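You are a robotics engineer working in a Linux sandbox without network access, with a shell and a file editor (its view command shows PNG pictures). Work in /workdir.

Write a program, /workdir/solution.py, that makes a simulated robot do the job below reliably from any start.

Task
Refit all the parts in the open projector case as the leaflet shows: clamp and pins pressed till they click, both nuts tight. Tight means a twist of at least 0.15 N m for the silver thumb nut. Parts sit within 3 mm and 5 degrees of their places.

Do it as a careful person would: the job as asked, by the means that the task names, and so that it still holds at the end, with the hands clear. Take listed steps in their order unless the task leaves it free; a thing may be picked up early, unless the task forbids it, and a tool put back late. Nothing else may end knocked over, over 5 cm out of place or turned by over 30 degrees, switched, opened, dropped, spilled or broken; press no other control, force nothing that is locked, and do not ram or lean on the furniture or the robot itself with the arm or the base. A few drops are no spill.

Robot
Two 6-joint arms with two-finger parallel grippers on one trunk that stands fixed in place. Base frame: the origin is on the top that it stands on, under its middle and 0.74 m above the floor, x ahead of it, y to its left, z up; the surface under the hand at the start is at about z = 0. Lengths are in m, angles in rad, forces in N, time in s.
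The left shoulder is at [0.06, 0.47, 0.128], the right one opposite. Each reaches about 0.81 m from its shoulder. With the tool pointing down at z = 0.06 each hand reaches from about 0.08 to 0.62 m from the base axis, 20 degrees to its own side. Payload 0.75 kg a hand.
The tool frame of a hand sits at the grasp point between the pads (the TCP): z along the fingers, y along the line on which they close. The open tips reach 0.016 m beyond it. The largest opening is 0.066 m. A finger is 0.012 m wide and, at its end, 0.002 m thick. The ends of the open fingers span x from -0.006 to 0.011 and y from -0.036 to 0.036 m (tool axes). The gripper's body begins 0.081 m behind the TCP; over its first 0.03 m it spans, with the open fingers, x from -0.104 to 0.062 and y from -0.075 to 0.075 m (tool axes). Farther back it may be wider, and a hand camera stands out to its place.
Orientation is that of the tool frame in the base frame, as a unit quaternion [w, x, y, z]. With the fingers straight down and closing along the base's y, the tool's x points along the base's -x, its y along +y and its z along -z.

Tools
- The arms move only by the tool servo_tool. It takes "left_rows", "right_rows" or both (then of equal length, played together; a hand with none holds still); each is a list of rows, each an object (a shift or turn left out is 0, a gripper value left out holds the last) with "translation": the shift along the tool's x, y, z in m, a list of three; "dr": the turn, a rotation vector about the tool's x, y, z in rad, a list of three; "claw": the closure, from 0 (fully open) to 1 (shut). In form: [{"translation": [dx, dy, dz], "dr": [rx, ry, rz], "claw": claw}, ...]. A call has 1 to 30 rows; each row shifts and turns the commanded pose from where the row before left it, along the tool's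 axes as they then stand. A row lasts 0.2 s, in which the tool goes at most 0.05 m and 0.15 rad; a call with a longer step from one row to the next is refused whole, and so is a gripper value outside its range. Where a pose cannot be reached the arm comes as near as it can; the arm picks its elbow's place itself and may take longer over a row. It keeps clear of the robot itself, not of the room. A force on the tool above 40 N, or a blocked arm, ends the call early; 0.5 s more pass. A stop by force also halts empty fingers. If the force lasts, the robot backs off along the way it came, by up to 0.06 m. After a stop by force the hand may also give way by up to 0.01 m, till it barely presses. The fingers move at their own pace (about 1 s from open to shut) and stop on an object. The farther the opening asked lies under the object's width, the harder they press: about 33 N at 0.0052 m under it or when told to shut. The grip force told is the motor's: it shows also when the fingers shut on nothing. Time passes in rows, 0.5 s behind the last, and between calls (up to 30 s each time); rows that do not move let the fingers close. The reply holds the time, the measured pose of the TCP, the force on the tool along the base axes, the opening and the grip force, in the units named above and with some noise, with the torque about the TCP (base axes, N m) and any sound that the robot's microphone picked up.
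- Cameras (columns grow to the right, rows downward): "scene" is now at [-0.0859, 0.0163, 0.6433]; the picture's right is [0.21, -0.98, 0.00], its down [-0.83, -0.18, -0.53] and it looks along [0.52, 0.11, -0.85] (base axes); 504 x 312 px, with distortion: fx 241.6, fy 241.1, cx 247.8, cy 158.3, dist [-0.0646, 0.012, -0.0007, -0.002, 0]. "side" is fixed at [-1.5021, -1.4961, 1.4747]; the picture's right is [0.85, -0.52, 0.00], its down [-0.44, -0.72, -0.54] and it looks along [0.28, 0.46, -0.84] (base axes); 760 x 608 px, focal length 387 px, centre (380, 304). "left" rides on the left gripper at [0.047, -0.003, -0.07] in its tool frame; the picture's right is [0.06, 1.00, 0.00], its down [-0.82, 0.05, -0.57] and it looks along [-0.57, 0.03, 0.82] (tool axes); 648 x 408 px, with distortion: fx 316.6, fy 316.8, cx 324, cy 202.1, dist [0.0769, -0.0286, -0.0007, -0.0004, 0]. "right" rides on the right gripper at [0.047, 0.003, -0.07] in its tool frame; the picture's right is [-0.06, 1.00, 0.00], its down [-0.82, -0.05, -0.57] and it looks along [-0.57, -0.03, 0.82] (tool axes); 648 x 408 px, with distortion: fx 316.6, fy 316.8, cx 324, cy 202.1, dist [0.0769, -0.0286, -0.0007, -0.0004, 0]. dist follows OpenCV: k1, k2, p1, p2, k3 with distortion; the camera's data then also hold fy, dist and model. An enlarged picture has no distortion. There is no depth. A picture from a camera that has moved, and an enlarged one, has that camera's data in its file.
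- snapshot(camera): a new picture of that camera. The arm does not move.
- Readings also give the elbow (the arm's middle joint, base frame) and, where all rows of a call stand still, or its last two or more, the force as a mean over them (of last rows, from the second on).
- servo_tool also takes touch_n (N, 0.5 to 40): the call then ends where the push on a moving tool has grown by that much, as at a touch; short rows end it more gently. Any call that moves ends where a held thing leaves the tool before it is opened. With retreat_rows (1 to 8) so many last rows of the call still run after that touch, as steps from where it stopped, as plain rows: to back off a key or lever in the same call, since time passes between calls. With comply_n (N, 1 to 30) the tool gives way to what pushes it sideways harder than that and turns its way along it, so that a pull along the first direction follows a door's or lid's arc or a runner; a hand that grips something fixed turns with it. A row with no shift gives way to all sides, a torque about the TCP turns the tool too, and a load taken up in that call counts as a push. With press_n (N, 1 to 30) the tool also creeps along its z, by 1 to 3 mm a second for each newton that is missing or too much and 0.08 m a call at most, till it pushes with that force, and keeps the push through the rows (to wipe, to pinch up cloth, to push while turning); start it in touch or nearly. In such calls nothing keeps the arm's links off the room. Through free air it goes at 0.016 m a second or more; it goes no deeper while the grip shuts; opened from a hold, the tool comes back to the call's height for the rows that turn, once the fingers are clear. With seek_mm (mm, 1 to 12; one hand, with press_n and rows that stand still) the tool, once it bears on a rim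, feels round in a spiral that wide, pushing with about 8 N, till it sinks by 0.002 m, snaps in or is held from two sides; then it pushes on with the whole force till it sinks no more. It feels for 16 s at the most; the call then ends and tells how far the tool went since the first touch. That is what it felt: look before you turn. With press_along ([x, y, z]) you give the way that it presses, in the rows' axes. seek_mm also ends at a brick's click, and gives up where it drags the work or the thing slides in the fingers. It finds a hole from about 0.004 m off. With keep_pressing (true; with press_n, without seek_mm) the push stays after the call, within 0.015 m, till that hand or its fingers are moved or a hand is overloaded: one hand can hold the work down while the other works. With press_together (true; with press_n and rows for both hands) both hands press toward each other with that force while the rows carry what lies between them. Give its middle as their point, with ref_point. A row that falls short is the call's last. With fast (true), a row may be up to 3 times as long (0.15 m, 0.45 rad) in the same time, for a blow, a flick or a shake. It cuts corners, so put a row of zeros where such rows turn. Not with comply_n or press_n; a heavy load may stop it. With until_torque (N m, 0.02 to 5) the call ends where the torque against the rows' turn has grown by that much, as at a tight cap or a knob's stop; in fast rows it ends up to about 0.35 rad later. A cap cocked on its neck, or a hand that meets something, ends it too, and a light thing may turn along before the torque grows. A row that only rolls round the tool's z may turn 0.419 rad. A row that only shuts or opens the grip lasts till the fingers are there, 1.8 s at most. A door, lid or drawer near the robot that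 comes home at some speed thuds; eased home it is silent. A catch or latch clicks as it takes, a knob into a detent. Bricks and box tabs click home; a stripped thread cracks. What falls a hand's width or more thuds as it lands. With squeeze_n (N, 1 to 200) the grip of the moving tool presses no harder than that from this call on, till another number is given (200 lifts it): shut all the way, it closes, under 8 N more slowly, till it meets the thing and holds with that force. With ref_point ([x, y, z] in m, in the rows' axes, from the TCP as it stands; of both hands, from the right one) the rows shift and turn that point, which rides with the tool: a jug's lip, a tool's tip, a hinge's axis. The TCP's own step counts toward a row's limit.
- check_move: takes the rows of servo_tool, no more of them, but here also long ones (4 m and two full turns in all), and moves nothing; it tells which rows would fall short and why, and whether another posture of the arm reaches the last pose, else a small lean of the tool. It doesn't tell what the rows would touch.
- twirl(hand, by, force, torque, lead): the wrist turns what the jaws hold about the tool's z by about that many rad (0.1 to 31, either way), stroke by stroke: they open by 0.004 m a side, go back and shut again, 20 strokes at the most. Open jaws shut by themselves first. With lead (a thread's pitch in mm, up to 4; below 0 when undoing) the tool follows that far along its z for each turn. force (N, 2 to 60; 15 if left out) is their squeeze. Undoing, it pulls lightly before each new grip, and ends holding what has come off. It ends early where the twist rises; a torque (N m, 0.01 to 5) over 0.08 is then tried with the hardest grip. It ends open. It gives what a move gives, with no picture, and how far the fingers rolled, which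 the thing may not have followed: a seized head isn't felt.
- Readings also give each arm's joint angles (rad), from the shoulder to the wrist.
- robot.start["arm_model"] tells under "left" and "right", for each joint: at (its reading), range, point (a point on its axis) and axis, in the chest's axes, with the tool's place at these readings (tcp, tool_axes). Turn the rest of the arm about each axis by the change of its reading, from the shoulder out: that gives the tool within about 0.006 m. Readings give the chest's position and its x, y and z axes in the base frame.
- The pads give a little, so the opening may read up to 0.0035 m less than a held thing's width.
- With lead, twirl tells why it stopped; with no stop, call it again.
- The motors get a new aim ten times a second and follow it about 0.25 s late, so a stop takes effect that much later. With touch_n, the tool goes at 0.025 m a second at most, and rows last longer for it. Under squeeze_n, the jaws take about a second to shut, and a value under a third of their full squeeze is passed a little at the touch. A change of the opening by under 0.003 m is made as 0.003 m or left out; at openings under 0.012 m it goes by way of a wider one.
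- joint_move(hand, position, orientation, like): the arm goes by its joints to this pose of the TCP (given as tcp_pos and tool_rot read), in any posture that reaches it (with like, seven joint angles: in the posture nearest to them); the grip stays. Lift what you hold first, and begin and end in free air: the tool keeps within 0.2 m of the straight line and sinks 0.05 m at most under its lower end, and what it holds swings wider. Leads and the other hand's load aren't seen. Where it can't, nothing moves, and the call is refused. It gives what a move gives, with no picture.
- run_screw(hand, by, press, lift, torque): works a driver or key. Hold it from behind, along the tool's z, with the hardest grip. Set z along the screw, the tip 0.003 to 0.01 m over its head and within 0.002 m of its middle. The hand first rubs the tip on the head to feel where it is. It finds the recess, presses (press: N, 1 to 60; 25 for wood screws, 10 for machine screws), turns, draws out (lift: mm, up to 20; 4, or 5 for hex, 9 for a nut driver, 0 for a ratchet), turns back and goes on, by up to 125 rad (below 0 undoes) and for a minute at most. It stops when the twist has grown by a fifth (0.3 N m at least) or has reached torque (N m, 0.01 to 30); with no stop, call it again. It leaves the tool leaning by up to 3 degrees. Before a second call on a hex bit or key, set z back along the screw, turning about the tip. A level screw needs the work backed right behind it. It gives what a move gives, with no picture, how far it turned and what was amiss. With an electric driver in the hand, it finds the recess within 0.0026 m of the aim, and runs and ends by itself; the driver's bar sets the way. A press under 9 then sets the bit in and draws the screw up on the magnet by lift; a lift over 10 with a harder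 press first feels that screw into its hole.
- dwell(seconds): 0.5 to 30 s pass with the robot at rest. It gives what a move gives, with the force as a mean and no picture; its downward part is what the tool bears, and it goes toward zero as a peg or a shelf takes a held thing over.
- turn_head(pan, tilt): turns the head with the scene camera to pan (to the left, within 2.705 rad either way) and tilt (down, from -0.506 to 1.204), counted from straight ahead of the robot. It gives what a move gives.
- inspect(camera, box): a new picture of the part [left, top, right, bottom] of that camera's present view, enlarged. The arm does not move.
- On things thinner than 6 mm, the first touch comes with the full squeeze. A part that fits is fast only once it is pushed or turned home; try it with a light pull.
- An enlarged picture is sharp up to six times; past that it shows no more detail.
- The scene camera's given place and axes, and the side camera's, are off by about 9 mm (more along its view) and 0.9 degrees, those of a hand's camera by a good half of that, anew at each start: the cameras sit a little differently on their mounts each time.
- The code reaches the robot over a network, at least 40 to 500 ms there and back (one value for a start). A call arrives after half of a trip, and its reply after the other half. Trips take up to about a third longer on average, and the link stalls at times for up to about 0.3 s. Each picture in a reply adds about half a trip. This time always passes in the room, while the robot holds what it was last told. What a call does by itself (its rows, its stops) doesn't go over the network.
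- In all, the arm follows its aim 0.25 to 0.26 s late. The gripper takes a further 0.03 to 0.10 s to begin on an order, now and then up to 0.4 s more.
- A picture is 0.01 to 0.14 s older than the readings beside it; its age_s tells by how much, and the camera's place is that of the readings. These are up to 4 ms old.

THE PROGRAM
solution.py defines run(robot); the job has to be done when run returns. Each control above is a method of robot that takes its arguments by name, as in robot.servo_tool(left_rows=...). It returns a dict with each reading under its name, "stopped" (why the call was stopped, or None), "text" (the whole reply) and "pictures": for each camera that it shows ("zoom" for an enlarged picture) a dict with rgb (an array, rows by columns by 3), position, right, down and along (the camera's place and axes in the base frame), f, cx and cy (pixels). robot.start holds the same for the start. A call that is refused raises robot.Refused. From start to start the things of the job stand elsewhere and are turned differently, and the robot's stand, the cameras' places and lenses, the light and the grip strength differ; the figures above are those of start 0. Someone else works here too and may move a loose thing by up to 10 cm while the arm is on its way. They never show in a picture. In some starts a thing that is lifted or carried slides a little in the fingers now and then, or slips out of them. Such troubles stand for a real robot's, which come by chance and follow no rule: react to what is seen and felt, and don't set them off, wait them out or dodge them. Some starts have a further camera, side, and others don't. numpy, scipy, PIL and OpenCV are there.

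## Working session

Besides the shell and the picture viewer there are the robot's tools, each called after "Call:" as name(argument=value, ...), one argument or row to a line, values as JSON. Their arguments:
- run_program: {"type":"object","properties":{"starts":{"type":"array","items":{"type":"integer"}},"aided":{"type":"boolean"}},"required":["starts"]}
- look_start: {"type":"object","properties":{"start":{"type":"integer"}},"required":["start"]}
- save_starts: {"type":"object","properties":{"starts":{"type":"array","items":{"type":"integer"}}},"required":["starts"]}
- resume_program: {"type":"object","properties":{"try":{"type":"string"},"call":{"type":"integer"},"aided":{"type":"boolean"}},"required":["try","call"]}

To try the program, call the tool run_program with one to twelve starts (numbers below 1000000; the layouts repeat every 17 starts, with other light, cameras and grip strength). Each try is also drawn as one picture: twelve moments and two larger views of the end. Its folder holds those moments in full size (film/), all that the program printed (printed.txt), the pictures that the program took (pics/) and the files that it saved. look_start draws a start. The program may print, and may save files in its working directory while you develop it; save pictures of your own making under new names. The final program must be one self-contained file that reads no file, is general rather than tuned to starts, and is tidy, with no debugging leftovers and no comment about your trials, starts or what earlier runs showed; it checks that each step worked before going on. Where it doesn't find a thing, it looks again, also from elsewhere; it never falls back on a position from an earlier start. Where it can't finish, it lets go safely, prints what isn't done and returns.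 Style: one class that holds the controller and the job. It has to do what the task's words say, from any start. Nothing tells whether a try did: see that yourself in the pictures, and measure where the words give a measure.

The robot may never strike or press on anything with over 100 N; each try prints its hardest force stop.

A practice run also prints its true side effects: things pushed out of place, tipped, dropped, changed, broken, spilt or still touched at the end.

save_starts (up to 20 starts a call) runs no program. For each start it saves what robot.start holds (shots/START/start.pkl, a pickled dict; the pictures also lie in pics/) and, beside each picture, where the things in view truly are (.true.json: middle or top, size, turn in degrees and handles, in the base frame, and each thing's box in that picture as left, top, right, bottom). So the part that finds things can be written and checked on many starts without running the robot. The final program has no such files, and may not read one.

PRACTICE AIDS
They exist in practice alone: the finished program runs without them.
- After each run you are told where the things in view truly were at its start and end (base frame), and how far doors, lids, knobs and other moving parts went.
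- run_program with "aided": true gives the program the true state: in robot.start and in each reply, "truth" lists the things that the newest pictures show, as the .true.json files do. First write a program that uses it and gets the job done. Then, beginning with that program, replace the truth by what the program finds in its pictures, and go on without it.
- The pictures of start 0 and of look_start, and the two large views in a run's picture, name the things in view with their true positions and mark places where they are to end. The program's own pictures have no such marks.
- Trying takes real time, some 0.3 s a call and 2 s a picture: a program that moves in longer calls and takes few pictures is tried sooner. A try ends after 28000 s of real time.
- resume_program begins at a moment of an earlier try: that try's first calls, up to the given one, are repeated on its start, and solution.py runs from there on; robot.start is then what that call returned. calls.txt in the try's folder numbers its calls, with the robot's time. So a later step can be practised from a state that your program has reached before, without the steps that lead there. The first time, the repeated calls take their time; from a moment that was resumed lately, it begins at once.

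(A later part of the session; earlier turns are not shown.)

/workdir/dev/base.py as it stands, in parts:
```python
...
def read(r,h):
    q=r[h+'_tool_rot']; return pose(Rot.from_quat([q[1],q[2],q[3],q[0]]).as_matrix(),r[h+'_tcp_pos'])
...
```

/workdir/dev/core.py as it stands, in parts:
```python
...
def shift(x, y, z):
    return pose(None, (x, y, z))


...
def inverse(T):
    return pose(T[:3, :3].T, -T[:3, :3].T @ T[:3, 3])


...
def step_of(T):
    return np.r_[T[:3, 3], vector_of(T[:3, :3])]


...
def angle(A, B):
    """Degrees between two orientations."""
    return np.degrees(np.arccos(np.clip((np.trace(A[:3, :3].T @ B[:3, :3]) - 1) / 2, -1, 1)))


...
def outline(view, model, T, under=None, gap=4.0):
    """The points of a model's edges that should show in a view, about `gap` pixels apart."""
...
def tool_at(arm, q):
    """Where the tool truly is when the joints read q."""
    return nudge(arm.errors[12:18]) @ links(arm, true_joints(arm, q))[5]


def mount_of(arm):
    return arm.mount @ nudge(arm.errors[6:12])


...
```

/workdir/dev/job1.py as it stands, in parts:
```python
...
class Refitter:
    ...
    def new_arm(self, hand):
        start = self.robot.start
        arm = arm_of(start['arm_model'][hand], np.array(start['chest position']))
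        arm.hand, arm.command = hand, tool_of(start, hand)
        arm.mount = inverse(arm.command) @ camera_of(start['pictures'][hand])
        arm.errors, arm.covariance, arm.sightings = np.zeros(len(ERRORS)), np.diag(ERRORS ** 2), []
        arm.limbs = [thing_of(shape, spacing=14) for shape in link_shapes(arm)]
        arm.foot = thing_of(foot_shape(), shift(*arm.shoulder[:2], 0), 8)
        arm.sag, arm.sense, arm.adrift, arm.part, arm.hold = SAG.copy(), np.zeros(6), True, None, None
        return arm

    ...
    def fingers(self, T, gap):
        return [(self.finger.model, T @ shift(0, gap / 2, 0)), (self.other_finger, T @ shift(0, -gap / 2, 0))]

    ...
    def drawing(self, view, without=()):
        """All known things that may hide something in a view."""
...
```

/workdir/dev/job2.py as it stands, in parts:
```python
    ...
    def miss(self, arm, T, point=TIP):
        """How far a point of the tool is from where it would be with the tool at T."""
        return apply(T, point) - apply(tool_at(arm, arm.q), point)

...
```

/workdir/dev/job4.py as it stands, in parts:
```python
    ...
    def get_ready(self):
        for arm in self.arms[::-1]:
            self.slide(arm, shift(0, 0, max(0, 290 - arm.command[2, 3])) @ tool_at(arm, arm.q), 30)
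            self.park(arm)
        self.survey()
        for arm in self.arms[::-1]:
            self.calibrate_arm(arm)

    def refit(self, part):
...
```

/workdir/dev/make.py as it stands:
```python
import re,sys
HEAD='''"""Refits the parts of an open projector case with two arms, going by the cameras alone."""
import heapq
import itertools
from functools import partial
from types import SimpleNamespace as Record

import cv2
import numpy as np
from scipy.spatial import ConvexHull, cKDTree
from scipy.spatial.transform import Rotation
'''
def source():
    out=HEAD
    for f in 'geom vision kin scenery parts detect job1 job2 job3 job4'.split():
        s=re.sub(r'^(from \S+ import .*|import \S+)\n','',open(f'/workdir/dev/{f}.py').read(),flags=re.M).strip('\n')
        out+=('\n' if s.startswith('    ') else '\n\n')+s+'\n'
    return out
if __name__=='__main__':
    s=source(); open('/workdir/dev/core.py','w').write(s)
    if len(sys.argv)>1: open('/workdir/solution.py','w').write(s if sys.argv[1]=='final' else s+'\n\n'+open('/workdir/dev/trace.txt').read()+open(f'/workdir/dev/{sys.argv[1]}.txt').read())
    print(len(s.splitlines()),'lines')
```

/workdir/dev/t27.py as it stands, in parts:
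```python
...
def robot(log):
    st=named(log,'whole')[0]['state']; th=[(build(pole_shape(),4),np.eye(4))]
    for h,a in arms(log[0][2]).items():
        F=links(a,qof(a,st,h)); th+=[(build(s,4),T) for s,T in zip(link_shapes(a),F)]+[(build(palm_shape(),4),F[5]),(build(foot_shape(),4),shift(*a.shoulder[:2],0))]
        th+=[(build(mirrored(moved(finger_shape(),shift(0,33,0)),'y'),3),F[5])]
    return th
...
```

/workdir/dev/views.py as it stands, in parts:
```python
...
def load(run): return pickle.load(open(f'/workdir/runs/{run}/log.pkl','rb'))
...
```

```bash
cd /workdir/dev; cat job2.py job3.py
```

```text
    # ------------------------------------------------------------ keeping clear

    def obstacles(self, without=(), arm=None):
        """Points on all things that lie or stand about, and on an arm if one is given. They are set a little
        low, so that the fingertips may come close to what a part lies on."""
        things = [self.case, self.leaflet, self.rack, self.mat, *self.fixtures]
        clouds = [apply(thing.T, thing.cloud) for thing in things if thing.T is not None] + [self.strange]
        held = [each.part for each in self.arms]
        clouds += [apply(part.T, part.kind.cloud) for part in self.parts
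                   if part.T is not None and part not in without and (part not in held or arm and part is arm.part)]
        if arm:
            clouds += [apply(T, limb.cloud) for limb, T in self.limbs(arm, arm.q)[:3]]
            clouds.append(apply(tool_at(arm, arm.q), self.hand_cloud(arm.gap)))
        points = np.concatenate(clouds) - (0, 0, 2)
        return points[points[:, 2] > 0].astype(np.float32)

    def hand_cloud(self, gap):
        finger = self.finger.cloud + (0, gap / 2, 0)
        return np.r_[finger, finger * (1, -1, 1), self.palm.cloud]

    def hand_room(self, T, gap, points, most):
        """How far a hand at T stays from points; its body is given more room than its fingers."""
        local = apply(inverse(T), within(points, apply(T, self.palm.box), most + 6))
        most = distance(self.palm.solid, local, most + 6) - 6
        local[:, 1] = np.abs(local[:, 1]) - gap / 2
        return distance(self.finger.solid, local, most) if most > 0 else most

    def open_room(self, corners):
        """How far points stay from the table and the walls."""
        return min([corners[:, 2].min() + 2] + [offset - 5 - (corners @ normal).max() for normal, offset in self.walls])

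    def room(self, arm, q, gap, points, most, load=False):
        """How far an arm with these joint readings, and its load if asked for, stays from everything."""
        limbs = self.limbs(arm, q)
        T, finger = limbs[3][1], self.finger.model.corners + (0, gap / 2, 0)
        most = min(most, self.open_room(apply(T, np.r_[finger, finger * (1, -1, 1), self.palm.model.corners])))
        if most > 0:
            most = self.hand_room(T, gap, points, most)
        if most > 0:
            most = self.hand_room(T, gap, np.concatenate([apply(F, limb.cloud) for limb, F in limbs[:2]]), most)
        bodies = [(limb.model, limb.solid, F) for limb, F in limbs[1:3]]
        if load and arm.part:
            bodies.append((arm.part.kind.model, arm.part.kind.solid, T @ arm.hold))
        for model, solid, F in bodies:
            if most > 0:
                corners = apply(F, model.corners)
                most = distance(solid, apply(inverse(F), within(points, corners, most)), min(most, self.open_room(corners)))
        return most

    def reach(self, arm, T, near=None, margin=0.1):
        """Joint readings for a tool pose that the arm can take with ease, or None."""
        q = readings_for(arm, T, near)
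        if q is None or (q < arm.limits[:, 0] + margin).any() or (q > arm.limits[:, 1] - margin).any():
            return None
        return q if q[2] > 0.3 + 2 * margin and q[4] > 0.15 + 2 * margin else None

    def way(self, arm, goal):
        """Joint readings along a free way to the goal."""
        points = self.obstacles(arm=self.other(arm))

        def room(q):
            return self.room(arm, q, arm.gap, points, 18, load=True)

        def free(a, b):
            length = np.linalg.norm((b - a) * (480, 480, 380, 200, 240, 130))
            ends, count = (0.7 * room(a) - 1, 0.7 * room(b) - 1), int(length / 22) + 2
            shares = sorted(np.arange(1, count) / count, key=lambda s: abs(s - 0.5))
            return all(room(a + (b - a) * s) >= min(16, ends[0] + 0.08 * s * length, ends[1] + 0.08 * (1 - s) * length)
                       for s in shares)

        def higher(q, lift):
            T = tool_at(arm, q)
            inward = unit((arm.shoulder - T[:3, 3]) * (1, 1, 0))
            options = [self.reach(arm, shift(*(Z + pull * inward) * lift) @ T, q, 0.03) for pull in (0, 0.5, 1.2)]
            return next((option for option in options if option is not None and room(option) > 5), q)

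        if free(arm.q, goal):
            return [goal]
        for attempt in range(60):
            lift = (30, 60, 100, 160)[attempt % 4]
            stops = [higher(arm.q, lift), higher(goal, lift)]
            if attempt > 3:
                middle = (stops[0] + stops[1]) / 2 + self.random.normal(0, (0.3, 0.2, 0.2, 0.2, 0.2, 0.8))
                middle = self.reach(arm, tool_at(arm, middle))
                if middle is None or room(middle) < 16:
                    continue
                stops.insert(1, middle)
            if all(free(a, b) for a, b in zip([arm.q] + stops, stops + [goal])):
                return stops + [goal]
        raise Trouble(f'the {arm.hand} arm finds no free way')

    # ------------------------------------------------------------ moving

    def run_through(self, arm, path, free=True, **options):
        """Plays one row for each of the joint readings in a path. The command leads each joint by its friction
        and its sag; the sag is learnt anew from each move that ends in free air."""
        commands, turning = [arm.command], arm.q.copy()
        for q in path:
            moving = np.abs(q - turning) > np.where((q - turning) * arm.sense > 0, 0, 0.0014)
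            arm.sense, turning = np.where(moving, np.sign(q - turning), arm.sense), np.where(moving, q, turning)
            aim = np.clip(turning - arm.sag + FRICTION * arm.sense, *arm.limits.T)
            commands.append(links(arm, aim)[5])
        rows = []
        for a, b in zip(commands, commands[1:]):
            step = step_of(inverse(a) @ b)
            count = int(max(np.linalg.norm(step[:3]) / 49, np.linalg.norm(step[3:]) / 0.147)) + 1
            part_turn = rotation_of(step[3:] / count)
            rows += [{'translation': (np.linalg.matrix_power(part_turn.T, k) @ step[:3] / count / 1000).tolist(),
                      'dr': (step[3:] / count).tolist()} for k in range(count)]
        arm.command = commands[-1]
        for first in range(0, len(rows), 30):
            reply = self.servo(arm, rows[first:first + 30], **options)
        if free:
            arm.sag = arm.q - aim + FRICTION * arm.sense
        return reply

    def servo(self, arm, rows, **options):
        reply = self.call('servo_tool', **{f'{arm.hand}_rows': rows}, **options)
        if reply['stopped'] or options:
            self.lose_track(arm)
        if reply['stopped'] and not options:
            raise Trouble(f'the {arm.hand} arm was stopped: {reply["stopped"]}')
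        return reply

    def lose_track(self, arm):
        """After a call that has set the arm's command by itself."""
        arm.command, arm.sag, arm.sense, arm.adrift = links(arm, arm.q)[5], np.zeros(6), np.zeros(6), True

    def regain_track(self, arm):
        T = links(arm, arm.q - SAG)[5]
        try:
            self.call('joint_move', hand=arm.hand, position=(T[:3, 3] / 1000).tolist(),
                      orientation=np.roll(Rotation.from_matrix(T[:3, :3]).as_quat(), 1).tolist())
            arm.command, arm.sag, arm.sense, arm.adrift = T, SAG.copy(), np.zeros(6), False
        except self.robot.Refused:
            pass

    def travel(self, arm, goal):
        """Takes an arm through free air to joint readings."""
        if arm.adrift:
            self.regain_track(arm)
        stops = [arm.q] + self.way(arm, goal)
        dense = np.concatenate([np.linspace(a, b, 24, endpoint=False) for a, b in zip(stops, stops[1:])] + [[goal]])
        poses = [links(arm, q)[5] for q in dense]
        lengths = [max(np.linalg.norm(a[:3, 3] - b[:3, 3]), 5.4 * angle(a, b)) + 1e-6 for a, b in zip(poses, poses[1:])]
        along = np.r_[0, np.cumsum(lengths)]
        self.run_through(arm, np.array([np.interp(paced(along[-1], 42), along, joint) for joint in dense.T]).T)

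    def slide(self, arm, T, pace=7.0, free=True, early=0.6, **options):
        """Takes the tool to T in a straight line; what it has to do sideways is done in the early share of it."""
        start = tool_at(arm, arm.q)
        way, twist = T[:3, 3] - start[:3, 3], vector_of(start[:3, :3].T @ T[:3, :3])
        length, q, path = max(np.linalg.norm(way), 200 * np.linalg.norm(twist), 0.1), arm.q, []
        main = max((Z, T[:3, 2]), key=lambda axis: abs(way @ axis))
        for share in paced(length, pace) / length:
            soon = min(1.0, share / early)
            place = start[:3, 3] + way * soon + main * (way @ main) * (share - soon)
            q = self.reach(arm, pose(start[:3, :3] @ rotation_of(twist * soon), place), q, 0.0)
            if q is None:
                raise Trouble(f'the {arm.hand} arm cannot go on in a line')
            path.append(q)
        return self.run_through(arm, path, free, **options)

    def miss(self, arm, T, point=TIP):
        """How far a point of the tool is from where it would be with the tool at T."""
        return apply(T, point) - apply(tool_at(arm, arm.q), point)

    def settle(self, arm, T, tolerance, point=TIP, pace=7.0):
        """Takes the tool to T through free air, till a point of it is that near sideways."""
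        for _ in range(5):
            self.slide(arm, T, pace)
            miss = self.miss(arm, T, point)
            if np.hypot(*miss[:2]) < tolerance and abs(miss[2]) < 2 * tolerance:
                return

    def open_to(self, arm, gap):
        if abs(gap - arm.gap) > 1.5:
            self.servo(arm, [{'claw': float(np.clip(1 - gap / OPEN, 0, 1))}])

    def parking(self, arm):
        return self.reach(arm, shift(300, np.sign(arm.shoulder[1]) * 435, 300) @ DOWN)

    def park(self, arm):
        if np.abs(arm.q - self.parking(arm)).max() > 0.15:
            self.travel(arm, self.parking(arm))

    # ------------------------------------------------------------ getting to know the arms

    def calibrate_arm(self, arm):
        """Learns where a hand's camera sits, from its fingers, and the arm's errors, from views of the case."""
        self.park(self.other(arm))
        points, views = self.obstacles(arm=self.other(arm)), []
        for _ in range(2500):
            q = self.viewpoint(arm, apply(self.case.T, (*self.random.uniform(-90, 90, 2), 0)), (170, 480), 50)
            if q is not None and len(views) < 90 and self.in_sight(arm, q, apply(self.case.T, self.case.cloud[::40])) > 0.55 \
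                    and self.room(arm, q, OPEN, points, 55) >= 55:
                views.append(q)
        for round_ in range(min(16, len(views))):
            weight = np.linalg.inv(spread(0.6, 0.15))
            gains = [np.linalg.slogdet(np.eye(6) + weight @ H @ arm.covariance @ H.T)[1] - 0.25 * np.abs(q - arm.q).sum()
                     for q in views for H in [camera_slopes(arm, q)[1]]]
            self.travel(arm, views.pop(int(np.argmax(gains))))
            if round_ in (0, 1):
                self.open_to(arm, (22, OPEN - 20)[round_])
            view = self.hand_view(arm)
            if round_ in (0, 1):
                self.sight_fingers(view)
                self.open_to(arm, OPEN)
                view = self.hand_view(arm)
            self.sight_case(view)
            if len(arm.sightings) >= 11:
                break
        if len(arm.sightings) < 6:
            raise Trouble(f'the {arm.hand} camera does not make out the case')
        arm.foot.T = nudge(arm.errors[12:18]) @ shift(*arm.shoulder[:2], 0)

    def viewpoint(self, arm, target, distances, slant):
        """Joint readings from which the hand's camera looks at a point, chosen at random; None if out of reach."""
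        lean = self.random.uniform(-slant, slant, 2) * (0.7, 1)
        R = turn('z', self.random.uniform(0, 360)) @ DOWN @ turn('y', lean[1] + 12) @ turn('x', lean[0])
        camera = R @ mount_of(arm)
        eye = target - self.random.uniform(*distances) * camera[:3, :3] @ unit((0, -0.2, 1))
        return self.reach(arm, shift(*(eye - camera[:3, 3])) @ R)

    def in_sight(self, arm, q, points):
        """The share of points that lie in the view of the hand's camera."""
        p = apply(inverse(tool_at(arm, q) @ mount_of(arm)), points)
        return np.mean((np.abs(p[:, 0]) < 0.95 * p[:, 2]) & (np.abs(p[:, 1] + 0.1 * p[:, 2]) < 0.5 * p[:, 2]))

    def sight_fingers(self, view):
        arm = view.arm
        model, T = build(mirrored(moved(finger_shape()[:3], shift(0, arm.gap / 2, 0)), 'y'), 0.4), tool_at(arm, arm.q)
        tries = [T @ shift(x, y, 0) for x in (-4, 0, 4) for y in (-4, 0, 4)]
        found = max((fit([view], model, guess, spread(5, 0.8), (20, 12, 6, 4), expected=T) for guess in tries),
                    key=lambda f: f.score)
        if found.score > 0.35:
            A = adjoint(inverse(view.T) @ found.T)
            arm.sightings.append((None, inverse(found.T) @ view.T, A @ (found.covariance + spread(0.2, 0.3)) @ A.T))
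            calibrate(arm)

    def sight_case(self, view):
        """Fits the case in a hand's view and learns from it. Gives the case's pose as that arm has it, or None."""
        arm, model, T = view.arm, self.case.model, self.case.T
        under, H = self.drawing(view, [self.case]), camera_slopes(arm, arm.q)[1]
        A = adjoint(inverse(T) @ view.T)
        covariance = A @ (H @ arm.covariance @ H.T + spread(0.8, 0.3)) @ A.T
        line = outline(view, model, T, under, gap=20)
        if len(line.uv) < 20:
            return None
        J = slopes(view, T, line.points, line.across)
        doubt, tries = np.sqrt(np.mean(((J @ covariance) * J).sum(1))), [T]
        if doubt > 5:
            rests = [shift(0, 0, z) @ T @ turn('z', a) for z in (-16, 0, 16) for a in range(-8, 9, 2)]
            middle = pixels(view, apply(T, [model.middle]))
            tries += [guess for _, guess in search(view, model, rests, middle, min(3 * doubt, 90))[:3]]
        found = max((fit([view], model, guess, covariance, (16, 10, 6, 4) if doubt > 5 else (10, 5, 4), [under], T, 5)
                     for guess in tries), key=lambda f: f.score)
        if found.score < 0.42:
            return None
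        A, seen = adjoint(inverse(view.T) @ found.T), inverse(found.T) @ view.T
        arm.sightings.append((arm.q, T @ seen, A @ found.covariance @ A.T + spread(0.35, 0.12)))
        calibrate(arm)
        view.T = tool_at(arm, arm.q) @ mount_of(arm)
        return view.T @ inverse(seen)

    # ------------------------------------------------------------ planning

    def grasps(self, kind):
        """The ways to hold a kind of part, each with the tool's pose in the part's frame."""
        if kind.grasps is None:
            kind.grasps, turns = [], np.array(kind.symmetries)
            for (middle, axis, width, past, cost), k, side in itertools.product(kind.grips, range(16), (1, -1)):
                along = rotation_of(axis * k * np.pi / 8) @ (Y if axis is Z else -Z)
                R = np.c_[np.cross(side * axis, along), side * axis, along]
                T = pose(R, middle + past * along - R @ (TIP * (0, 1, 1) if kind.fixing == 'thread' else TIP))
                if any(np.abs(turns @ T - other.T).max((1, 2)).min() < 0.1 for other in kind.grasps):
                    continue
                if all(self.hand_room(T @ shift(0, 0, -back), width + 2.5, kind.cloud, 1) > 0.3 for back in (0, 9, 20)):
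                    kind.grasps.append(Thing(T=T, middle=np.array(middle, float), axis=axis, width=width, cost=cost))
        return kind.grasps

    def stance(self, arm, grasp, poses, points, taking, lift=HOVER):
        """The best way for an arm to take a part from, or leave it in, one of several poses; None if there is none."""
        options = []
        for P in poses:
            T = P @ grasp.T
            q = self.reach(arm, T) if T[2, 2] < -0.62 and abs(T[2, 1]) < 0.5 else None
            if q is not None:
                cost = 7 * (1 + T[2, 2]) + 5 * T[2, 1] ** 2 + 4 * max(0, 0.9 - q[2]) + 0.04 * q[5] ** 2
                options.append((cost, P, T, q))
        best = None
        for cost, P, T, q in sorted(options, key=lambda option: option[0]):
            if best and cost + 1 > best.cost:
                break
            backs = [T @ shift(0, 0, -back) for back in (14, 32, HOVER)] if taking else []
            ups = [shift(0, 0, up) @ T for up in (10, 24, 42, lift)]
            joints = [self.reach(arm, each, q, 0.06) for each in backs + ups]
            if any(each is None for each in joints):
                continue
            for slack in (15, 8) if taking else (7,):
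                gap, room = float(np.clip(grasp.width + slack, 13, OPEN)), 12
                for each in [q] + joints:
                    room = self.room(arm, each, gap, points, room) if room > 1.5 else room
                total = cost + grasp.cost + 12 / max(room, 0.1) + 1.5 * (taking and slack < 15)
                if not taking:
                    total += 2 * (1 - min(1, 3 * self.in_sight(arm, joints[1], apply(self.case.T, self.case.cloud[::40]))))
                if room > 1.5 and (best is None or total < best.cost):
                    best = Record(cost=total, arm=arm, grasp=grasp, P=P, T=T, gap=gap, lift=lift)
        return best

    def seat(self, arm, grasp, part, points):
        """The best stance for putting a part in its place."""
        if part.kind.fixing == 'thread' and abs(grasp.T[2, 2]) < 0.985:
            return None
        place = self.case.T @ part.place
        cloud = apply(place, part.kind.cloud)
        lift = max(within(points, np.r_[cloud, cloud + 70 * Z], 12)[:, 2].max() + 12 - cloud[:, 2].min(), 42)
        return self.stance(arm, grasp, [place @ S for S in part.kind.symmetries], points, False, lift)

    def free_spots(self, part, points):
        """A few places to put a part down: where both arms get at it, and near to where it is."""
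        grid = np.array(list(itertools.product(range(100, 600, 15), range(-330, 560, 15), [0])), float)
        room = cKDTree(thinned(points[points[:, 2] < 90], 4)[:, :2]).query(grid[:, :2])[0]
        room -= np.linalg.norm(np.ptp(apply(part.kind.rests[0], part.kind.model.corners), axis=0)[:2]) / 2
        cramp = 250 / np.clip(room, 0.1, 45) + 1e4 * ((room < 3) | ~self.on_table(grid, 90))
        far = np.max([np.linalg.norm(grid[:, :2] - arm.shoulder[:2], axis=1) for arm in self.arms], axis=0)
        spots = []
        for cost in [np.maximum(far, 520) / 3] * 4 + [np.linalg.norm(grid - part.T[:3, 3], axis=1) / 6]:
            taken = sum(1e4 * (np.linalg.norm(grid - spot, axis=1) < 45) for spot in spots)
            if (cramp + taken).min() < 1e4:
                spots.append(grid[(cost + cramp + taken).argmin()])
        return spots

    def laying(self, arm, grasp, kind, spot, points):
        """The best stance for putting a part down at a spot."""
        rest = shift(*-apply(kind.rests[0], kind.model.middle) * (1, 1, 0)) @ kind.rests[0]
        S = min(kind.symmetries, key=lambda S: (rest @ S @ grasp.T)[2, 2])
        return self.stance(arm, grasp, [shift(*spot) @ turn('z', a) @ rest @ S for a in range(0, 360, 30)], points, False)

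    def meeting(self, giver, grasp, other, kind, points):
        """The best way for the other arm to take a part over, with the grasp `other`; None if there is none."""
        taker, gaps = self.other(giver), [float(np.clip(g.width + 11, 13, OPEN)) for g in (grasp, other)]
        options = sorted(kind.symmetries, key=lambda S: abs(grasp.T[:3, 2] @ S[:3, :3] @ other.T[:3, 2] + 0.2))
        for S in options[:12]:
            tools, room = (grasp.T, S @ other.T), 7
            if tools[0][:3, 2] @ tools[1][:3, 2] > 0.1:
                continue
            for k, back in itertools.product((1, 0), (0, 12, 30)):
                still = apply(tools[1 - k], self.hand_cloud((other, grasp)[k].width))
                room = self.hand_room(tools[k] @ shift(0, 0, -back), gaps[k], still, room) if room > 2 else room
            if room <= 2:
                continue
            left, right = (T[:3, 2] for T in tools[::1 if giver is self.arms[0] else -1])
            across = unit(right - left)
            up = -unit(left + right) if left @ right > -0.99 else tools[0][:3, 0]
            facing = pose(np.array([np.cross(across, up), across, up])) @ shift(*-(tools[0] + tools[1])[:3, 3] / 2)
            for cost, place in self.meeting_places():
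                P = place @ facing
                joints = [self.reach(arm, P @ T @ shift(0, 0, -back), margin=0.13)
                          for arm, T in zip((giver, taker), tools) for back in (0, HOVER)]
                if all(q is not None for q in joints) and all(self.room(arm, q, OPEN, points, 22) >= 22 for arm, q in
                                                              zip((giver, giver, taker, taker), joints)):
                    return Record(cost=cost + other.cost + 14 / room, arm=taker, grasp=other, P=P @ S, gap=gaps[1],
                                  T=P @ tools[1], giving=P @ tools[0], release=gaps[0])
        return None

    def meeting_places(self):
        """Where two hands may meet, the best first: low, and not over the case."""
        places = []
        for x, y, z, pitch in itertools.product((200, 280, 360), (0, -70, 70), (95, 150), (0, 30, -30, 60, -60)):
            outside = (np.abs(apply(inverse(self.case.T), (x, y, 0)))[:2] - (160, 118)).max()
            cost = z / 80 + abs(y) / 150 + abs(pitch) / 40 + max(0, 45 - outside) / 25
            places.append((cost, shift(x, y, z) @ turn('y', pitch)))
        return sorted(places, key=lambda place: place[0])

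    def plan(self, part):
        """The first of the cheapest steps that bring a part to its place; None if there are none."""
        kind, points = part.kind, self.obstacles([part])
        holder = next((arm for arm in self.arms if arm.part is part), None)
        states = list(itertools.product(self.arms, self.grasps(kind)))
        if holder:
            now = (holder, Thing(T=inverse(holder.hold), width=holder.width, cost=0))
            step = self.seat(*now, part, points)
            if step:
                step.action = self.fit_in
                return step
        seats = {state: self.seat(*state, part, points) for state in states}
        if not any(seats.values()):
            return None
        least = min(seat.cost for seat in seats.values() if seat)
        spots, queue, order, closed = self.free_spots(part, points), [], itertools.count(), set()

        def offer(cost, state, first, action=None, check=None):
            rest = seats[state].cost if seats.get(state) else least + 3 + 9 * (len(state) == 2)
            heapq.heappush(queue, (cost + rest + 2 * bool(check), next(order), cost, state, first, action, check))

        lying_at = {('start',): part.T}
        offer(0, now if holder else ('start',), None)
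        while queue:
            _, _, cost, state, first, action, check = heapq.heappop(queue)
            if state in closed:
                continue
            if check:
                step = check()
                if step:
                    step.action = action
                    lying_at.setdefault(state, step.P)
                    offer(cost + step.cost, state, first or step)
                continue
            closed.add(state)
            if seats.get(state):
                return first
            if len(state) == 1:
                poses = [lying_at[state] @ S for S in kind.symmetries]
                for each in states:
                    offer(cost, each, first, self.pick_up, partial(self.stance, *each, poses, points, True))
                continue
            for k, spot in enumerate(spots):
                offer(cost + 5 + k, (k,), first, self.put_down, partial(self.laying, *state, kind, spot, points))
            for grasp in self.grasps(kind):
                offer(cost + 12, (self.other(state[0]), grasp), first, self.hand_over,
                      partial(self.meeting, *state, grasp, kind, points))
        return None
```

```bash
cd /workdir/dev; cat job4.py t32.py views.py
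```

```text
    # ------------------------------------------------------------ handling a part

    def look_at(self, arm, part, mm, degrees):
        """Measures a part that this arm does not hold with its camera. Tells whether it was there."""
        kind, T = part.kind, part.T
        view = self.hand_view(arm, apply(T, kind.model.corners))
        under = self.drawing(view, [part])
        covariance = upright_spread(T, mm, degrees, kind.model.middle)
        found = judge(view, kind.model, T, covariance, under, (24, 14, 8, 5, 4))
        if found.quality < 0.55:
            middle = apply(T, kind.model.middle)
            rests = [shift(*middle) @ turn('z', a) @ shift(*-middle) @ T for a in (0, -6, 6, -12, 12)]
            tries = search(view, kind.model, rests, pixels(view, [middle]), 70, 1.0)
            found = max([found] + best_fits(view, kind.model, tries, under, 2, mm, degrees), key=lambda f: f.quality)
        if found.quality < 0.4:
            return False
        lies = self.other(arm).part is not part and not part.done
        part.T = (self.rested(view, kind, found, under) if lies else found).T
        return True

    def look_at_load(self, arm, case=None):
        """Measures how a part sits in the hand, with the hand's camera and the scene camera."""
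        part, tool = arm.part, tool_at(arm, arm.q)
        model, T = part.kind.model, tool @ arm.hold
        views = [self.hand_view(arm, apply(T, model.corners)), self.scene_view(apply(T, model.corners))]
        unders = [self.drawing(view, [part]) for view in views]
        if case is not None:
            views[1].T = case @ inverse(self.case.T) @ views[1].T
        A = adjoint(inverse(arm.hold) @ shift(0, 0, 11))
        covariance = A @ spread((2, 0.7, 2), (2, 5, 2)) @ A.T
        found = fit(views[:1], model, T, covariance, (20, 12, 6, 4), unders)
        if found.score < 0.5:
            slips = [tool @ shift(x, 0, 11 + z) @ turn('y', a) @ shift(0, 0, -11) @ arm.hold
                     for x in (-5, 0, 5) for z in (0, 5) for a in range(-36, 37, 12)]
            found = max([found] + [fit(views[:1], model, slip, covariance, (20, 10, 5), unders) for slip in slips],
                        key=lambda f: f.score * min(1, f.count / max(found.count, 1)) ** 0.5)
        if found.score > 0.3:
            if case is not None:
                found = fit(views, model, found.T, covariance, (6, 4), unders)
            arm.hold = inverse(tool) @ found.T
            part.T = found.T

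    def close_in(self, part, step):
        """Brings the open hand around a part, looking on the way, and shuts it."""
        arm, grasp = step.arm, step.grasp
        part.T = step.P
        for back in (HOVER, 22):
            before = part.T
            if not self.look_at(arm, part, 3, 5):
                if self.other(arm).part is not part:
                    self.forget(part)
                raise Trouble(f'the {part.name} is not where it was')
            if np.linalg.norm(apply(part.T, grasp.middle) - apply(before, grasp.middle)) > 12:
                raise Trouble(f'the {part.name} has moved')
            self.settle(arm, part.T @ grasp.T @ shift(0, 0, -22 if back == HOVER else -8), 1.2, pace=12)
        self.slide(arm, part.T @ grasp.T, 4, free=False)
        self.servo(arm, [{'claw': 1.0}])
        self.servo(arm, [{}, {}])
        if not grasp.width - 4.5 < arm.gap < grasp.width + 3 or arm.gap < 0.6:
            self.open_to(arm, step.gap)
            self.slide(arm, part.T @ grasp.T @ shift(0, 0, -HOVER), 12)
            raise Trouble(f'the fingers did not get the {part.name}')
        hold = inverse(tool_at(arm, arm.q)) @ part.T
        middle, axis = apply(hold, grasp.middle), hold[:3, :3] @ grasp.axis
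        square = pose(rotation_of(np.cross(axis, Y) * np.sign(axis[1])))
        arm.part, arm.width, arm.grip = part, grasp.width, arm.gap
        arm.hold = shift(*middle * (1, 0, 1)) @ square @ shift(*-middle) @ hold

    def forget(self, part):
        part.T, part.done = None, False

    def pick_up(self, part, step):
        arm = step.arm
        self.park(self.other(arm))
        self.open_to(arm, step.gap)
        self.travel(arm, self.reach(arm, step.T @ shift(0, 0, -HOVER), margin=0))
        self.close_in(part, step)
        self.slide(arm, shift(0, 0, HOVER) @ tool_at(arm, arm.q), 12)
        self.check_grip(arm)
        self.look_at_load(arm)

    def check_grip(self, arm):
        if arm.gap < max(arm.grip - 2.5, 0.6 * arm.grip):
            raise Trouble(f'the {arm.part.name} has slipped out')

    def let_go(self, arm, gap, away):
        """Opens the hand and draws it back to the pose `away`."""
        arm.part = None
        self.open_to(arm, gap)
        self.slide(arm, away, 10, early=1)

    def put_down(self, part, step):
        arm = step.arm
        self.park(self.other(arm))
        self.travel(arm, self.reach(arm, shift(0, 0, step.lift) @ step.T, margin=0))
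        self.check_grip(arm)
        self.look_at_load(arm)
        T = step.P @ inverse(arm.hold)
        self.settle(arm, shift(0, 0, 7) @ T, 1.5, pace=12)
        self.slide(arm, shift(0, 0, -1.5) @ T, 3, free=False)
        self.let_go(arm, step.gap + 6, shift(0, 0, step.lift) @ T)
        part.T = step.P
        if not self.look_at(arm, part, 2, 4):
            self.forget(part)

    def hand_over(self, part, step):
        taker, giver = step.arm, self.other(step.arm)
        self.park(taker)
        self.travel(giver, self.reach(giver, step.giving, margin=0))
        self.check_grip(giver)
        before = giver.hold
        self.look_at_load(giver)
        giver.hold = giver.hold @ inverse(step.giving @ before) @ step.P
        step.P = part.T = tool_at(giver, giver.q) @ giver.hold
        hover = self.reach(taker, step.P @ step.grasp.T @ shift(0, 0, -HOVER), margin=0)
        if hover is None or angle(step.P @ step.grasp.T, step.T) > 12:
            raise Trouble(f'the {part.name} has turned in the fingers')
        self.open_to(taker, step.gap)
        self.travel(taker, hover)
        self.close_in(part, step)
        self.let_go(giver, step.release, tool_at(giver, giver.q) @ shift(0, 0, -HOVER))
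        self.park(giver)
        self.check_grip(taker)
        self.look_at_load(taker)

    # ------------------------------------------------------------ fitting a part in

    def take_aim(self, arm, step):
        """Measures the case and the held part. Gives the tool's pose with the part in its place."""
        self.check_grip(arm)
        case = self.sight_case(self.hand_view(arm))
        self.look_at_load(arm, case)
        place = step.P if case is None else case @ inverse(self.case.T) @ step.P
        return place @ inverse(arm.hold)

    def fit_in(self, part, step):
        arm, kind = step.arm, part.kind
        self.park(self.other(arm))
        self.travel(arm, self.reach(arm, shift(0, 0, step.lift) @ step.T, margin=0))
        T = self.take_aim(arm, step)
        if angle(T, step.T) > 6 or np.linalg.norm(T[:3, 3] - step.T[:3, 3]) > 8:
            return
        foot = apply(arm.hold, kind.model.middle * (1, 1, 0) + kind.model.corners.min(0) * Z)
        self.settle(arm, shift(0, 0, kind.entry + 9) @ T, 1.0, foot, 10)
        for attempt in range(4):
            T = self.take_aim(arm, step)
            self.settle(arm, shift(0, 0, kind.entry + 2.5) @ T, 0.6, foot, 3)
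            if self.lower(arm, T, kind, foot):
                break
            self.slide(arm, shift(0, 0, kind.entry + 9) @ T, 5)
        else:
            self.slide(arm, shift(0, 0, step.lift) @ T, 10)
            raise Trouble(f'the {part.name} does not go in')
        if kind.fixing == 'click':
            self.press_home(arm, T, foot)
        elif kind.fixing == 'thread':
            self.screw_down(arm, T)
        here = tool_at(arm, arm.q)
        self.let_go(arm, step.gap, shift(0, 0, step.lift) @ here)
        part.T, part.done = step.P, True
        self.check_place(arm, part)

    def lower(self, arm, T, kind, foot):
        """Lowers the held part into its guides. Tells whether it went in."""
        first = max(kind.entry - 7, -1.5)
        self.slide(arm, shift(0, 0, first) @ T, 2.5, free=False)
        if -self.miss(arm, T, foot)[2] > kind.entry - 2.8:
            return False
        if kind.fixing or first < 0:
            return True
        self.slide(arm, shift(0, 0, -2.5) @ T, 4, free=False)
        return -self.miss(arm, T, foot)[2] < 2.5

    def press_home(self, arm, T, foot):
        for depth in (3, 8, 13, 17):
            if 'click' in self.slide(arm, shift(0, 0, -depth) @ T, 2.5, free=False)['text']:
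                break
        self.slide(arm, tool_at(arm, arm.q), free=False)

    def screw_down(self, arm, T):
        for _ in range(6):
            reply = self.call('twirl', hand=arm.hand, by=25, force=20, torque=0.25, lead=0.8)
            self.lose_track(arm)
            if reply['stopped']:
                break

    def check_place(self, arm, part):
        self.look_at(arm, part, 1.5, 2)

    # ------------------------------------------------------------ the job

    def get_ready(self):
        for arm in self.arms[::-1]:
            self.slide(arm, shift(0, 0, max(0, 290 - arm.command[2, 3])) @ tool_at(arm, arm.q), 30)
            self.park(arm)
        self.survey()
        for arm in self.arms[::-1]:
            self.calibrate_arm(arm)

    def refit(self, part):
        for _ in range(8):
            if part.done:
                return
            step = self.plan(part)
            if step is None:
                raise Trouble(f'there is no way to bring the {part.name} to its place')
            step.action(part, step)
from views import load,named,time,pickle
from core import *
import sys
def job(run):
    log=load(run); J=Refitter(Record(start=log[0][2])); J.note(named(log,'whole')[0]['state'])
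    J.scene,J.case.T,Ts,J.leaflet.T,J.rack.T,J.mat.T,J.walls,J.strange=pickle.load(open(f'../runs/{run}/stock.pkl','rb'))
    for p,T in zip(J.parts,Ts): p.T=T
    return J
def one(run):
    J=job(run); msg=run[9:]; 
    for p in J.parts:
        t=time.time(); d=''
        for k in range(7):
            if p.T is None: d+='?'; break
            s=J.plan(p)
            if s is None: d+='NONE'; break
            n=s.action.__name__; a=s.arm; d+=f"{dict(pick_up='p',put_down='d',hand_over='h',fit_in='f')[n]}{a.hand[0].upper()}"+(f"{np.degrees(np.arccos(min(1,-s.T[2,2]))):.0f}" if s.T[2,2]>-.96 and n!='hand_over' else '')+(f"({s.cost:.0f})" if s.cost>6 else '')
            for b in J.arms: b.part=None
            p.T=s.P
            if n in('pick_up','hand_over'): a.part,a.hold,a.width=p,inverse(s.grasp.T),s.grasp.width
            if n=='fit_in': break
        for b in J.arms: b.part=None
        p.T=J.case.T@p.place
        if d!='pLfL' or time.time()-t>5: msg+=f' {p.name[:3] if not p.kind.round else p.name[-3:]}:{d}'+(f'[{time.time()-t:.0f}s]' if time.time()-t>5 else '')
    print(msg,flush=True)
RUNS=[f'009_start{s}' for s in range(9)]+['010_start9','010_start10']
if __name__=='__main__':
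    J=job(RUNS[0]); print({p.name:len(J.grasps(p.kind)) for p in J.parts})
    from multiprocessing import Pool
    Pool(2).map(one,[RUNS[int(a)] for a in sys.argv[1:]] or RUNS,1)
from base import *
import cv2
def stitch(tiles):
    f=np.median([t['f'] for t in tiles])
    lo=np.min([[-t['cx']/t['f'],-t['cy']/t['f']] for t in tiles],0); hi=np.max([[(t['rgb'].shape[1]-t['cx'])/t['f'],(t['rgb'].shape[0]-t['cy'])/t['f']] for t in tiles],0)
    W,H=((hi-lo)*f).astype(int); cx,cy=-lo*f
    out=np.zeros((H,W,3),np.uint8)
    for t in tiles:
        s=f/t['f']; M=np.array([[s,0,cx-s*t['cx']+0.5*s-0.5],[0,s,cy-s*t['cy']+0.5*s-0.5]])
        im=cv2.warpAffine(t['rgb'],M,(W,H),flags=cv2.INTER_CUBIC,borderMode=cv2.BORDER_REPLICATE); m=cv2.warpAffine(np.ones(t['rgb'].shape[:2],np.uint8),M,(W,H),flags=cv2.INTER_NEAREST)
        out[m>0]=im[m>0]
    return dict(tiles[0],rgb=out,f=f,cx=cx,cy=cy)
def groups(log):
    G=[];cur=[]
    for name,kw,r in log:
        if name=='inspect':
            if cur and cur[-1][0]!=kw['camera']: G.append(cur);cur=[]
            cur.append((kw['camera'],r))
        elif cur: G.append(cur);cur=[]
    if cur: G.append(cur)
    return G
def save(name,rgb): cv2.imwrite('/workdir/v/'+name+'.png',rgb[:,:,::-1])
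import vision as V
def toview(p,W=np.eye(4)):
    C=cam_pose(p); C[:3,3]*=1000
    return V.make_view(p['rgb'],p['f'],(p['cx']-0.5,p['cy']-0.5),inv(W)@C)
def overlay(view,things,under=None,k=1,rgb=None,col=(0,255,0),gap=3):
    im=cv2.resize(view.rgb,None,fx=k,fy=k,interpolation=cv2.INTER_CUBIC) if rgb is None else rgb
    for m,T in things:
        l=V.outline(view,m,T,under,gap=gap)
        for u in l.uv:
            x,y=np.round((u+.5)*k-.5).astype(int); im[y:y+1+(k>2),x:x+1+(k>2)]=col
    return im
import geom as Gm, kin as K
def rd(r,h):
    T=read(r,h); T[:3,3]*=1000; return T
def arms(st): return {h:K.arm_of(st['arm_model'][h],np.array(st['chest position'])) for h in ('left','right')}
def qof(arm,r,h): return K.joints_for(arm,rd(r,h),np.array(r[h+'_joint angles'])[arm.used])
def montage(ims,cols,w=None,name='a'):
    if w: ims=[cv2.resize(i,(w,int(w*ims[0].shape[0]/ims[0].shape[1])),interpolation=cv2.INTER_AREA if w<i.shape[1] else cv2.INTER_CUBIC) for i in ims]
    ims=list(ims)
    while len(ims)%cols: ims.append(np.zeros_like(ims[0]))
    save(name,np.vstack([np.hstack(ims[i:i+cols]) for i in range(0,len(ims),cols)]))
def named(log,name): return [r for n,k,r in log if r.get('name')==name]
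def bright(im,g=0.6): return (255*(im/255.)**g).astype(np.uint8)

def scene_view(log):
    w=named(log,'whole')[0]['pictures']['zoom']; rgb,f,c=V.mosaic(w,[x['pictures']['zoom'] for x in named(log,'tile')]); C=cam_pose(w); C[:3,3]*=1000
    return V.make_view(rgb,f,c,C)
def load(run): return pickle.load(open(f'/workdir/runs/{run}/log.pkl','rb'))
def truths(log):
    out={}
    for n,k,r in log:
        for t in r.get('truth',[]): out[(t['name'],tuple(np.round(t['centre'],2)))]=t
    return list(out.values())
```

```bash
cd /workdir/dev; export OMP_NUM_THREADS=1 OPENBLAS_NUM_THREADS=1
sed -i "s/arm = arm_of(start\['arm_model'\]\[hand\], np.array(start\['chest position'\]))/arm = Thing(**vars(arm_of(start['arm_model'][hand], np.array(start['chest position']))))/" job1.py
python make.py && time timeout 550 python t32.py 0 6
```

```text
1983 lines
{'funnel': 96, 'lamp block': 128, 'blue lens': 78, 'red glass': 78, 'green panel': 78, 'yellow lens': 78, 'lens barrel': 115, 'mirror': 120, 'clamp': 138, 'fan': 64, 'filter': 80, 'power board': 224, 'first speaker': 36, 'second speaker': 36, 'main board': 62, 'first pin': 25, 'second pin': 25, 'cover': 55, 'first nut': 20, 'second nut': 20}
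0 lam:pL22fL23 blu:pL23fL23 gre:pL23fL23 len:pRfR mir:pL23fL23 cla:pRhLfL[13s] pow:pLhRfR23[7s] ker:pL22fL23 ker:pRdRpLfL[7s] pin:pR23(8)dR23(7)pRhLfL[31s] pin:pRhLfL[13s] cov:pR45fR45 nut:pRdRpLfL[9s] nut:pRdRpLfL[9s]
6 fun:pL22fL23 red:pL22fL23 cla:pRhLfL[39s] fan:pL23fL23 fil:pL22fL23 pow:pLhRfR23[10s] ker:pR25dR23pLfL[8s] mai:pRdRpLfL pin:pRhLfL[10s] pin:pRhLfL[10s] cov:pR45fR45 nut:pRdRpLfL[10s]
real	1m51.798s
user	3m30.529s
sys	0m0.157s
```

View /workdir/start0/pics/000_scene.png

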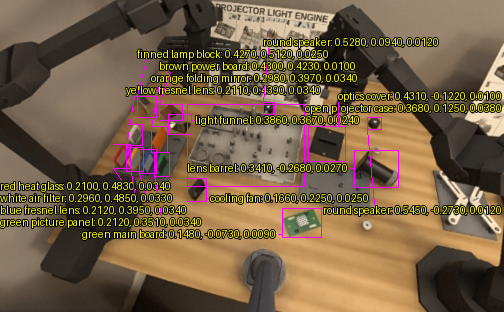

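```bash
cd /workdir/dev; cat > trace.txt <<'EOF'
# ================================================================ development wrapper
import pickle, time, traceback, os
np.set_printoptions(precision=1, suppress=True, linewidth=200)
LOG = open('trace.txt', 'w', buffering=1)
os.makedirs('ov', exist_ok=True)


class Proxy:
    def __init__(self, robot, start, n):
        self.real, self.start, self.n, self.Refused, self.truth, self.t = robot, start, n, robot.Refused, {}, 0

    def __getattr__(self, name):
        def call(**kw):
            try:
                r = getattr(self.real, name)(**kw)
            except self.Refused as e:
                say('REFUSED', name, str(e)[:200])
                raise
            finally:
                self.n += 1
            self.t = r.get('time_s', self.t)
            for t in r.get('truth', []):
                self.truth[t['name']] = t
            if name != 'inspect':
                self.last = r
                rows = kw.get('left_rows') or kw.get('right_rows')
                hand = kw.get('hand') or ('left' if 'left_rows' in kw else 'right')
                rest = {k: v for k, v in kw.items() if k not in ('left_rows', 'right_rows', 'position', 'orientation', 'hand')}
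                words = [l for l in r['text'].splitlines() if l.split(':')[0] not in r and l.strip()]
                if hand + '_tcp_pos' in r:
                    say('  .', name[:5], hand[0], len(rows) if rows else '', rest or '', np.array(r[hand + '_tcp_pos']) * 1000, 'F', np.array(r[hand + '_ft_force']),
                        'gap %.1f' % (r[hand + '_finger_gap'] * 1000), 'g', r[hand + '_gripper_force'], r['stopped'] or '', ' | '.join(words)[:400],
                        {k: v for k, v in r.items() if 'sound' in k or 'heard' in k} or '')
            return r
        return call


def say(*a):
    print(P.n, '%.0f' % P.t, *[x for x in a if not (isinstance(x, str) and x == '')], file=LOG)


def brief(T):
    s = step_of(T)
    return '%s %s' % (s[:3], np.degrees(s[3:]))


def picture(view, shown, tag):
    im = (255 * (view.rgb / 255.) ** 0.7).astype(np.uint8)
    for (model, T, under), col in zip(shown, ((0, 255, 0), (255, 0, 255), (0, 200, 255))):
        for u in outline(view, model, T, under, gap=4).uv:
            x, y = np.round(u).astype(int)
            im[y:y + 2, x:x + 2] = col
    cv2.putText(im, tag, (4, 20), 0, 0.7, (255, 255, 0), 2)
    cv2.imwrite(f'ov/{tag}.jpg', im[:, :, ::-1], [1, 88])


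ARM = 'command errors covariance sightings sag sense adrift hold q gap width grip'.split()


class Traced(Refitter):
    def dump(self, tag):
        state = dict(start=self.robot.start, n=P.n, parts=[{k: v for k, v in vars(p).items() if k not in ('kind', 'place', 'name')} for p in self.parts],
                     arms=[({k: v for k, v in vars(a).items() if k not in ('part', 'limbs', 'foot')}, a.part and self.parts.index(a.part), a.foot.T) for a in self.arms],
                     things=[t.T for t in (self.case, self.leaflet, self.rack, self.mat)],
                     rest={k: getattr(self, k) for k in ('walls', 'strange', 'scene', 'casts')})
        pickle.dump(state, open(f'state_{P.n}.pkl', 'wb'))
        say('STATE', tag)

    def restore(self, state):
        for p, d in zip(self.parts, state['parts']):
            vars(p).update(d)
        for a, (d, k, T) in zip(self.arms, state['arms']):
            vars(a).update(d)
            a.part, a.foot.T = None if k is None else self.parts[k], T
        for t, T in zip((self.case, self.leaflet, self.rack, self.mat), state['things']):
            t.T = T
        vars(self).update(state['rest'])

    def snap(self, *a):
        view = super().snap(*a)
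        self.seen = getattr(self, 'seen', [])[-3:] + [view]
        pickle.dump((cv2.imencode('.png', view.rgb)[1], view.f, view.centre, view.T, view.cast), open(f'ov/{P.n}.pkl', 'wb'))
        return view

    def plan(self, part):
        self.dump(part.name)
        t = time.time()
        step = super().plan(part)
        say('PLAN', part.name, step and (step.action.__name__, step.arm.hand, 'cost %.1f' % step.cost, 'tilt %.0f' % np.degrees(np.arccos(min(1, -step.T[2, 2]))), 'gap', step.gap), '%.0fs' % (time.time() - t))
        return step

    def sight_case(self, view):
        before = view.T
        case = super().sight_case(view)
        say('case', view.arm.hand[0], 'None' if case is None else 'cam moved %s rest %s' % (brief(inverse(before) @ view.T), brief(inverse(self.case.T) @ case)))
        picture(view, [(self.case.model, self.case.T if case is None else case, self.drawing(view, [self.case]))], f'{P.n}case')
        return case

    def sight_fingers(self, view):
        super().sight_fingers(view)
        arm = view.arm
        say('fingers', arm.hand[0], len(arm.sightings), arm.errors[6:9], np.degrees(arm.errors[9:12]))
        view.T = tool_at(arm, arm.q) @ mount_of(arm)
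        picture(view, [(m, T, None) for m, T in self.fingers(tool_at(arm, arm.q), arm.gap)], f'{P.n}fingers')

    def look_at(self, arm, part, *a):
        before = part.T
        found = super().look_at(arm, part, *a)
        say('look', part.name, found, brief(inverse(before) @ part.T))
        view = self.seen[-1]
        picture(view, [(part.kind.model, part.T, self.drawing(view, [part]))], f'{P.n}look')
        return found

    def look_at_load(self, arm, *a):
        before, part = arm.hold, arm.part
        found = super().look_at_load(arm, *a)
        say('load', found, brief(inverse(shift(0, 0, 11)) @ arm.hold @ inverse(before) @ shift(0, 0, 11)))
        for k, view in enumerate(self.seen[-2:]):
            picture(view, [(part.kind.model, part.T, self.drawing(view, [part]))], f'{P.n}load{k}')
        return found

    def slide(self, arm, T, *a, **k):
        reply = super().slide(arm, T, *a, **k)
        say('  miss', self.miss(arm, T), 'deg %.1f' % angle(T, tool_at(arm, arm.q)))
        return reply


def begin(robot, resume=None):
    global P
    if resume:
        state = pickle.load(open(resume, 'rb'))
        P = Proxy(robot, state['start'], state['n'])
        job = Traced(P)
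        job.restore(state)
    else:
        P = Proxy(robot, robot.start, 0)
        job = Traced(P)
    return job


def run(robot):
    job = begin(robot, RESUME)
    try:
        main(job)
    except Exception:
        say(traceback.format_exc())
        print(traceback.format_exc()[-300:])
    job.dump('end')


EOF
cat > e1.txt <<'EOF'
RESUME = None


def main(job):
    job.get_ready()
    for arm in job.arms:
        say(arm.hand, np.degrees(arm.errors[:6]), arm.errors[6:9], np.degrees(arm.errors[9:12]), arm.errors[12:15], np.degrees(arm.errors[15:]))
    for part in job.parts[:3]:
        job.refit(part)
EOF
python make.py e1; ls ../runs | tail -3
```

```text
1983 lines
010_start0
010_start10
010_start9
```

Call:
run_program(
  starts=[0],
  aided=true,
)

```text
start 0: the program ran to its end; ended at 0 s after 0 calls; force stops 0; side effects: none; picture: runs/011_start0/film.png
truly, at the start (base frame, m): open projector case middle [0.368, 0.125, 0.038], turned -91.0 degrees; blue fresnel lens middle [0.212, 0.395, 0.034], turned -89.0 degrees; red heat glass middle [0.21, 0.483, 0.034], turned -89.0 degrees; green picture panel middle [0.212, 0.351, 0.034], turned -89.0 degrees; yellow fresnel lens middle [0.211, 0.439, 0.034], turned -89.0 degrees; orange folding mirror middle [0.298, 0.397, 0.034], turned -89.0 degrees; white air filter middle [0.296, 0.485, 0.033], turned -89.0 degrees; cooling fan middle [0.166, 0.225, 0.025], turned 71.0 degrees; brown power board middle [0.43, 0.423, 0.01], turned 64.0 degrees; finned lamp block middle [0.427, 0.512, 0.025], turned 147.0 degrees; light funnel middle [0.386, 0.367, 0.024], turned 173.0 degrees; lens barrel middle [0.341, -0.268, 0.027], turned -19.0 degrees; optics cover middle [0.431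, -0.122, 0.01], turned -98.0 degrees; green main board middle [0.148, -0.073, 0.009], turned 121.0 degrees; round speaker middle [0.528, 0.094, 0.012], turned -126.0 degrees; round speaker middle [0.545, -0.273, 0.012], turned 105.0 degrees
truly, at the end (base frame, m): open projector case middle [0.368, 0.125, 0.038], turned -91.0 degrees; blue fresnel lens middle [0.212, 0.395, 0.034], turned -89.0 degrees; red heat glass middle [0.21, 0.483, 0.034], turned -89.0 degrees; green picture panel middle [0.212, 0.351, 0.034], turned -89.0 degrees; yellow fresnel lens middle [0.211, 0.439, 0.034], turned -89.0 degrees; orange folding mirror middle [0.298, 0.397, 0.034], turned -89.0 degrees; white air filter middle [0.296, 0.485, 0.033], turned -89.0 degrees; cooling fan middle [0.166, 0.225, 0.025], turned 71.0 degrees; brown power board middle [0.43, 0.423, 0.01], turned 64.0 degrees; finned lamp block middle [0.427, 0.512, 0.025], turned 147.0 degrees; light funnel middle [0.386, 0.367, 0.024], turned 173.0 degrees; lens barrel middle [0.341, -0.268, 0.027], turned -19.0 degrees; optics cover middle [0.431, -0.122, 0.01], turned -98.0 degrees; green main board middle [0.148, -0.073, 0.009], turned 121.0 degrees; round speaker middle [0.528, 0.094, 0.012], turned -126.0 degrees; round speaker middle [0.545, -0.273, 0.012], turned 105.0 degrees
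^^^^^^^^^^^^^^^^^^^^^^^^^^^^^^^^^^^^^^^^^^^^^^^^^^^
  File "solution.py", line 2108, in slide
    reply = super().slide(arm, T, *a, **k)
  File "solution.py", line 1512, in slide
    raise Trouble(f'the {arm.hand} arm cannot go on in a line')
<run_path>.Trouble: the right arm cannot go on in a line
```

```bash
cd /workdir/dev; python - <<'EOF'
s=open('job4.py').read()
s=s.replace("""            self.slide(arm, shift(0, 0, max(0, 290 - arm.command[2, 3])) @ tool_at(arm, arm.q), 30)
""","""            if arm.command[2, 3] < 190:
                self.slide(arm, shift(0, 0, 200 - arm.command[2, 3]) @ tool_at(arm, arm.q), 30)
""")
open('job4.py','w').write(s)
EOF
python make.py e1
```

```text
1984 lines
```

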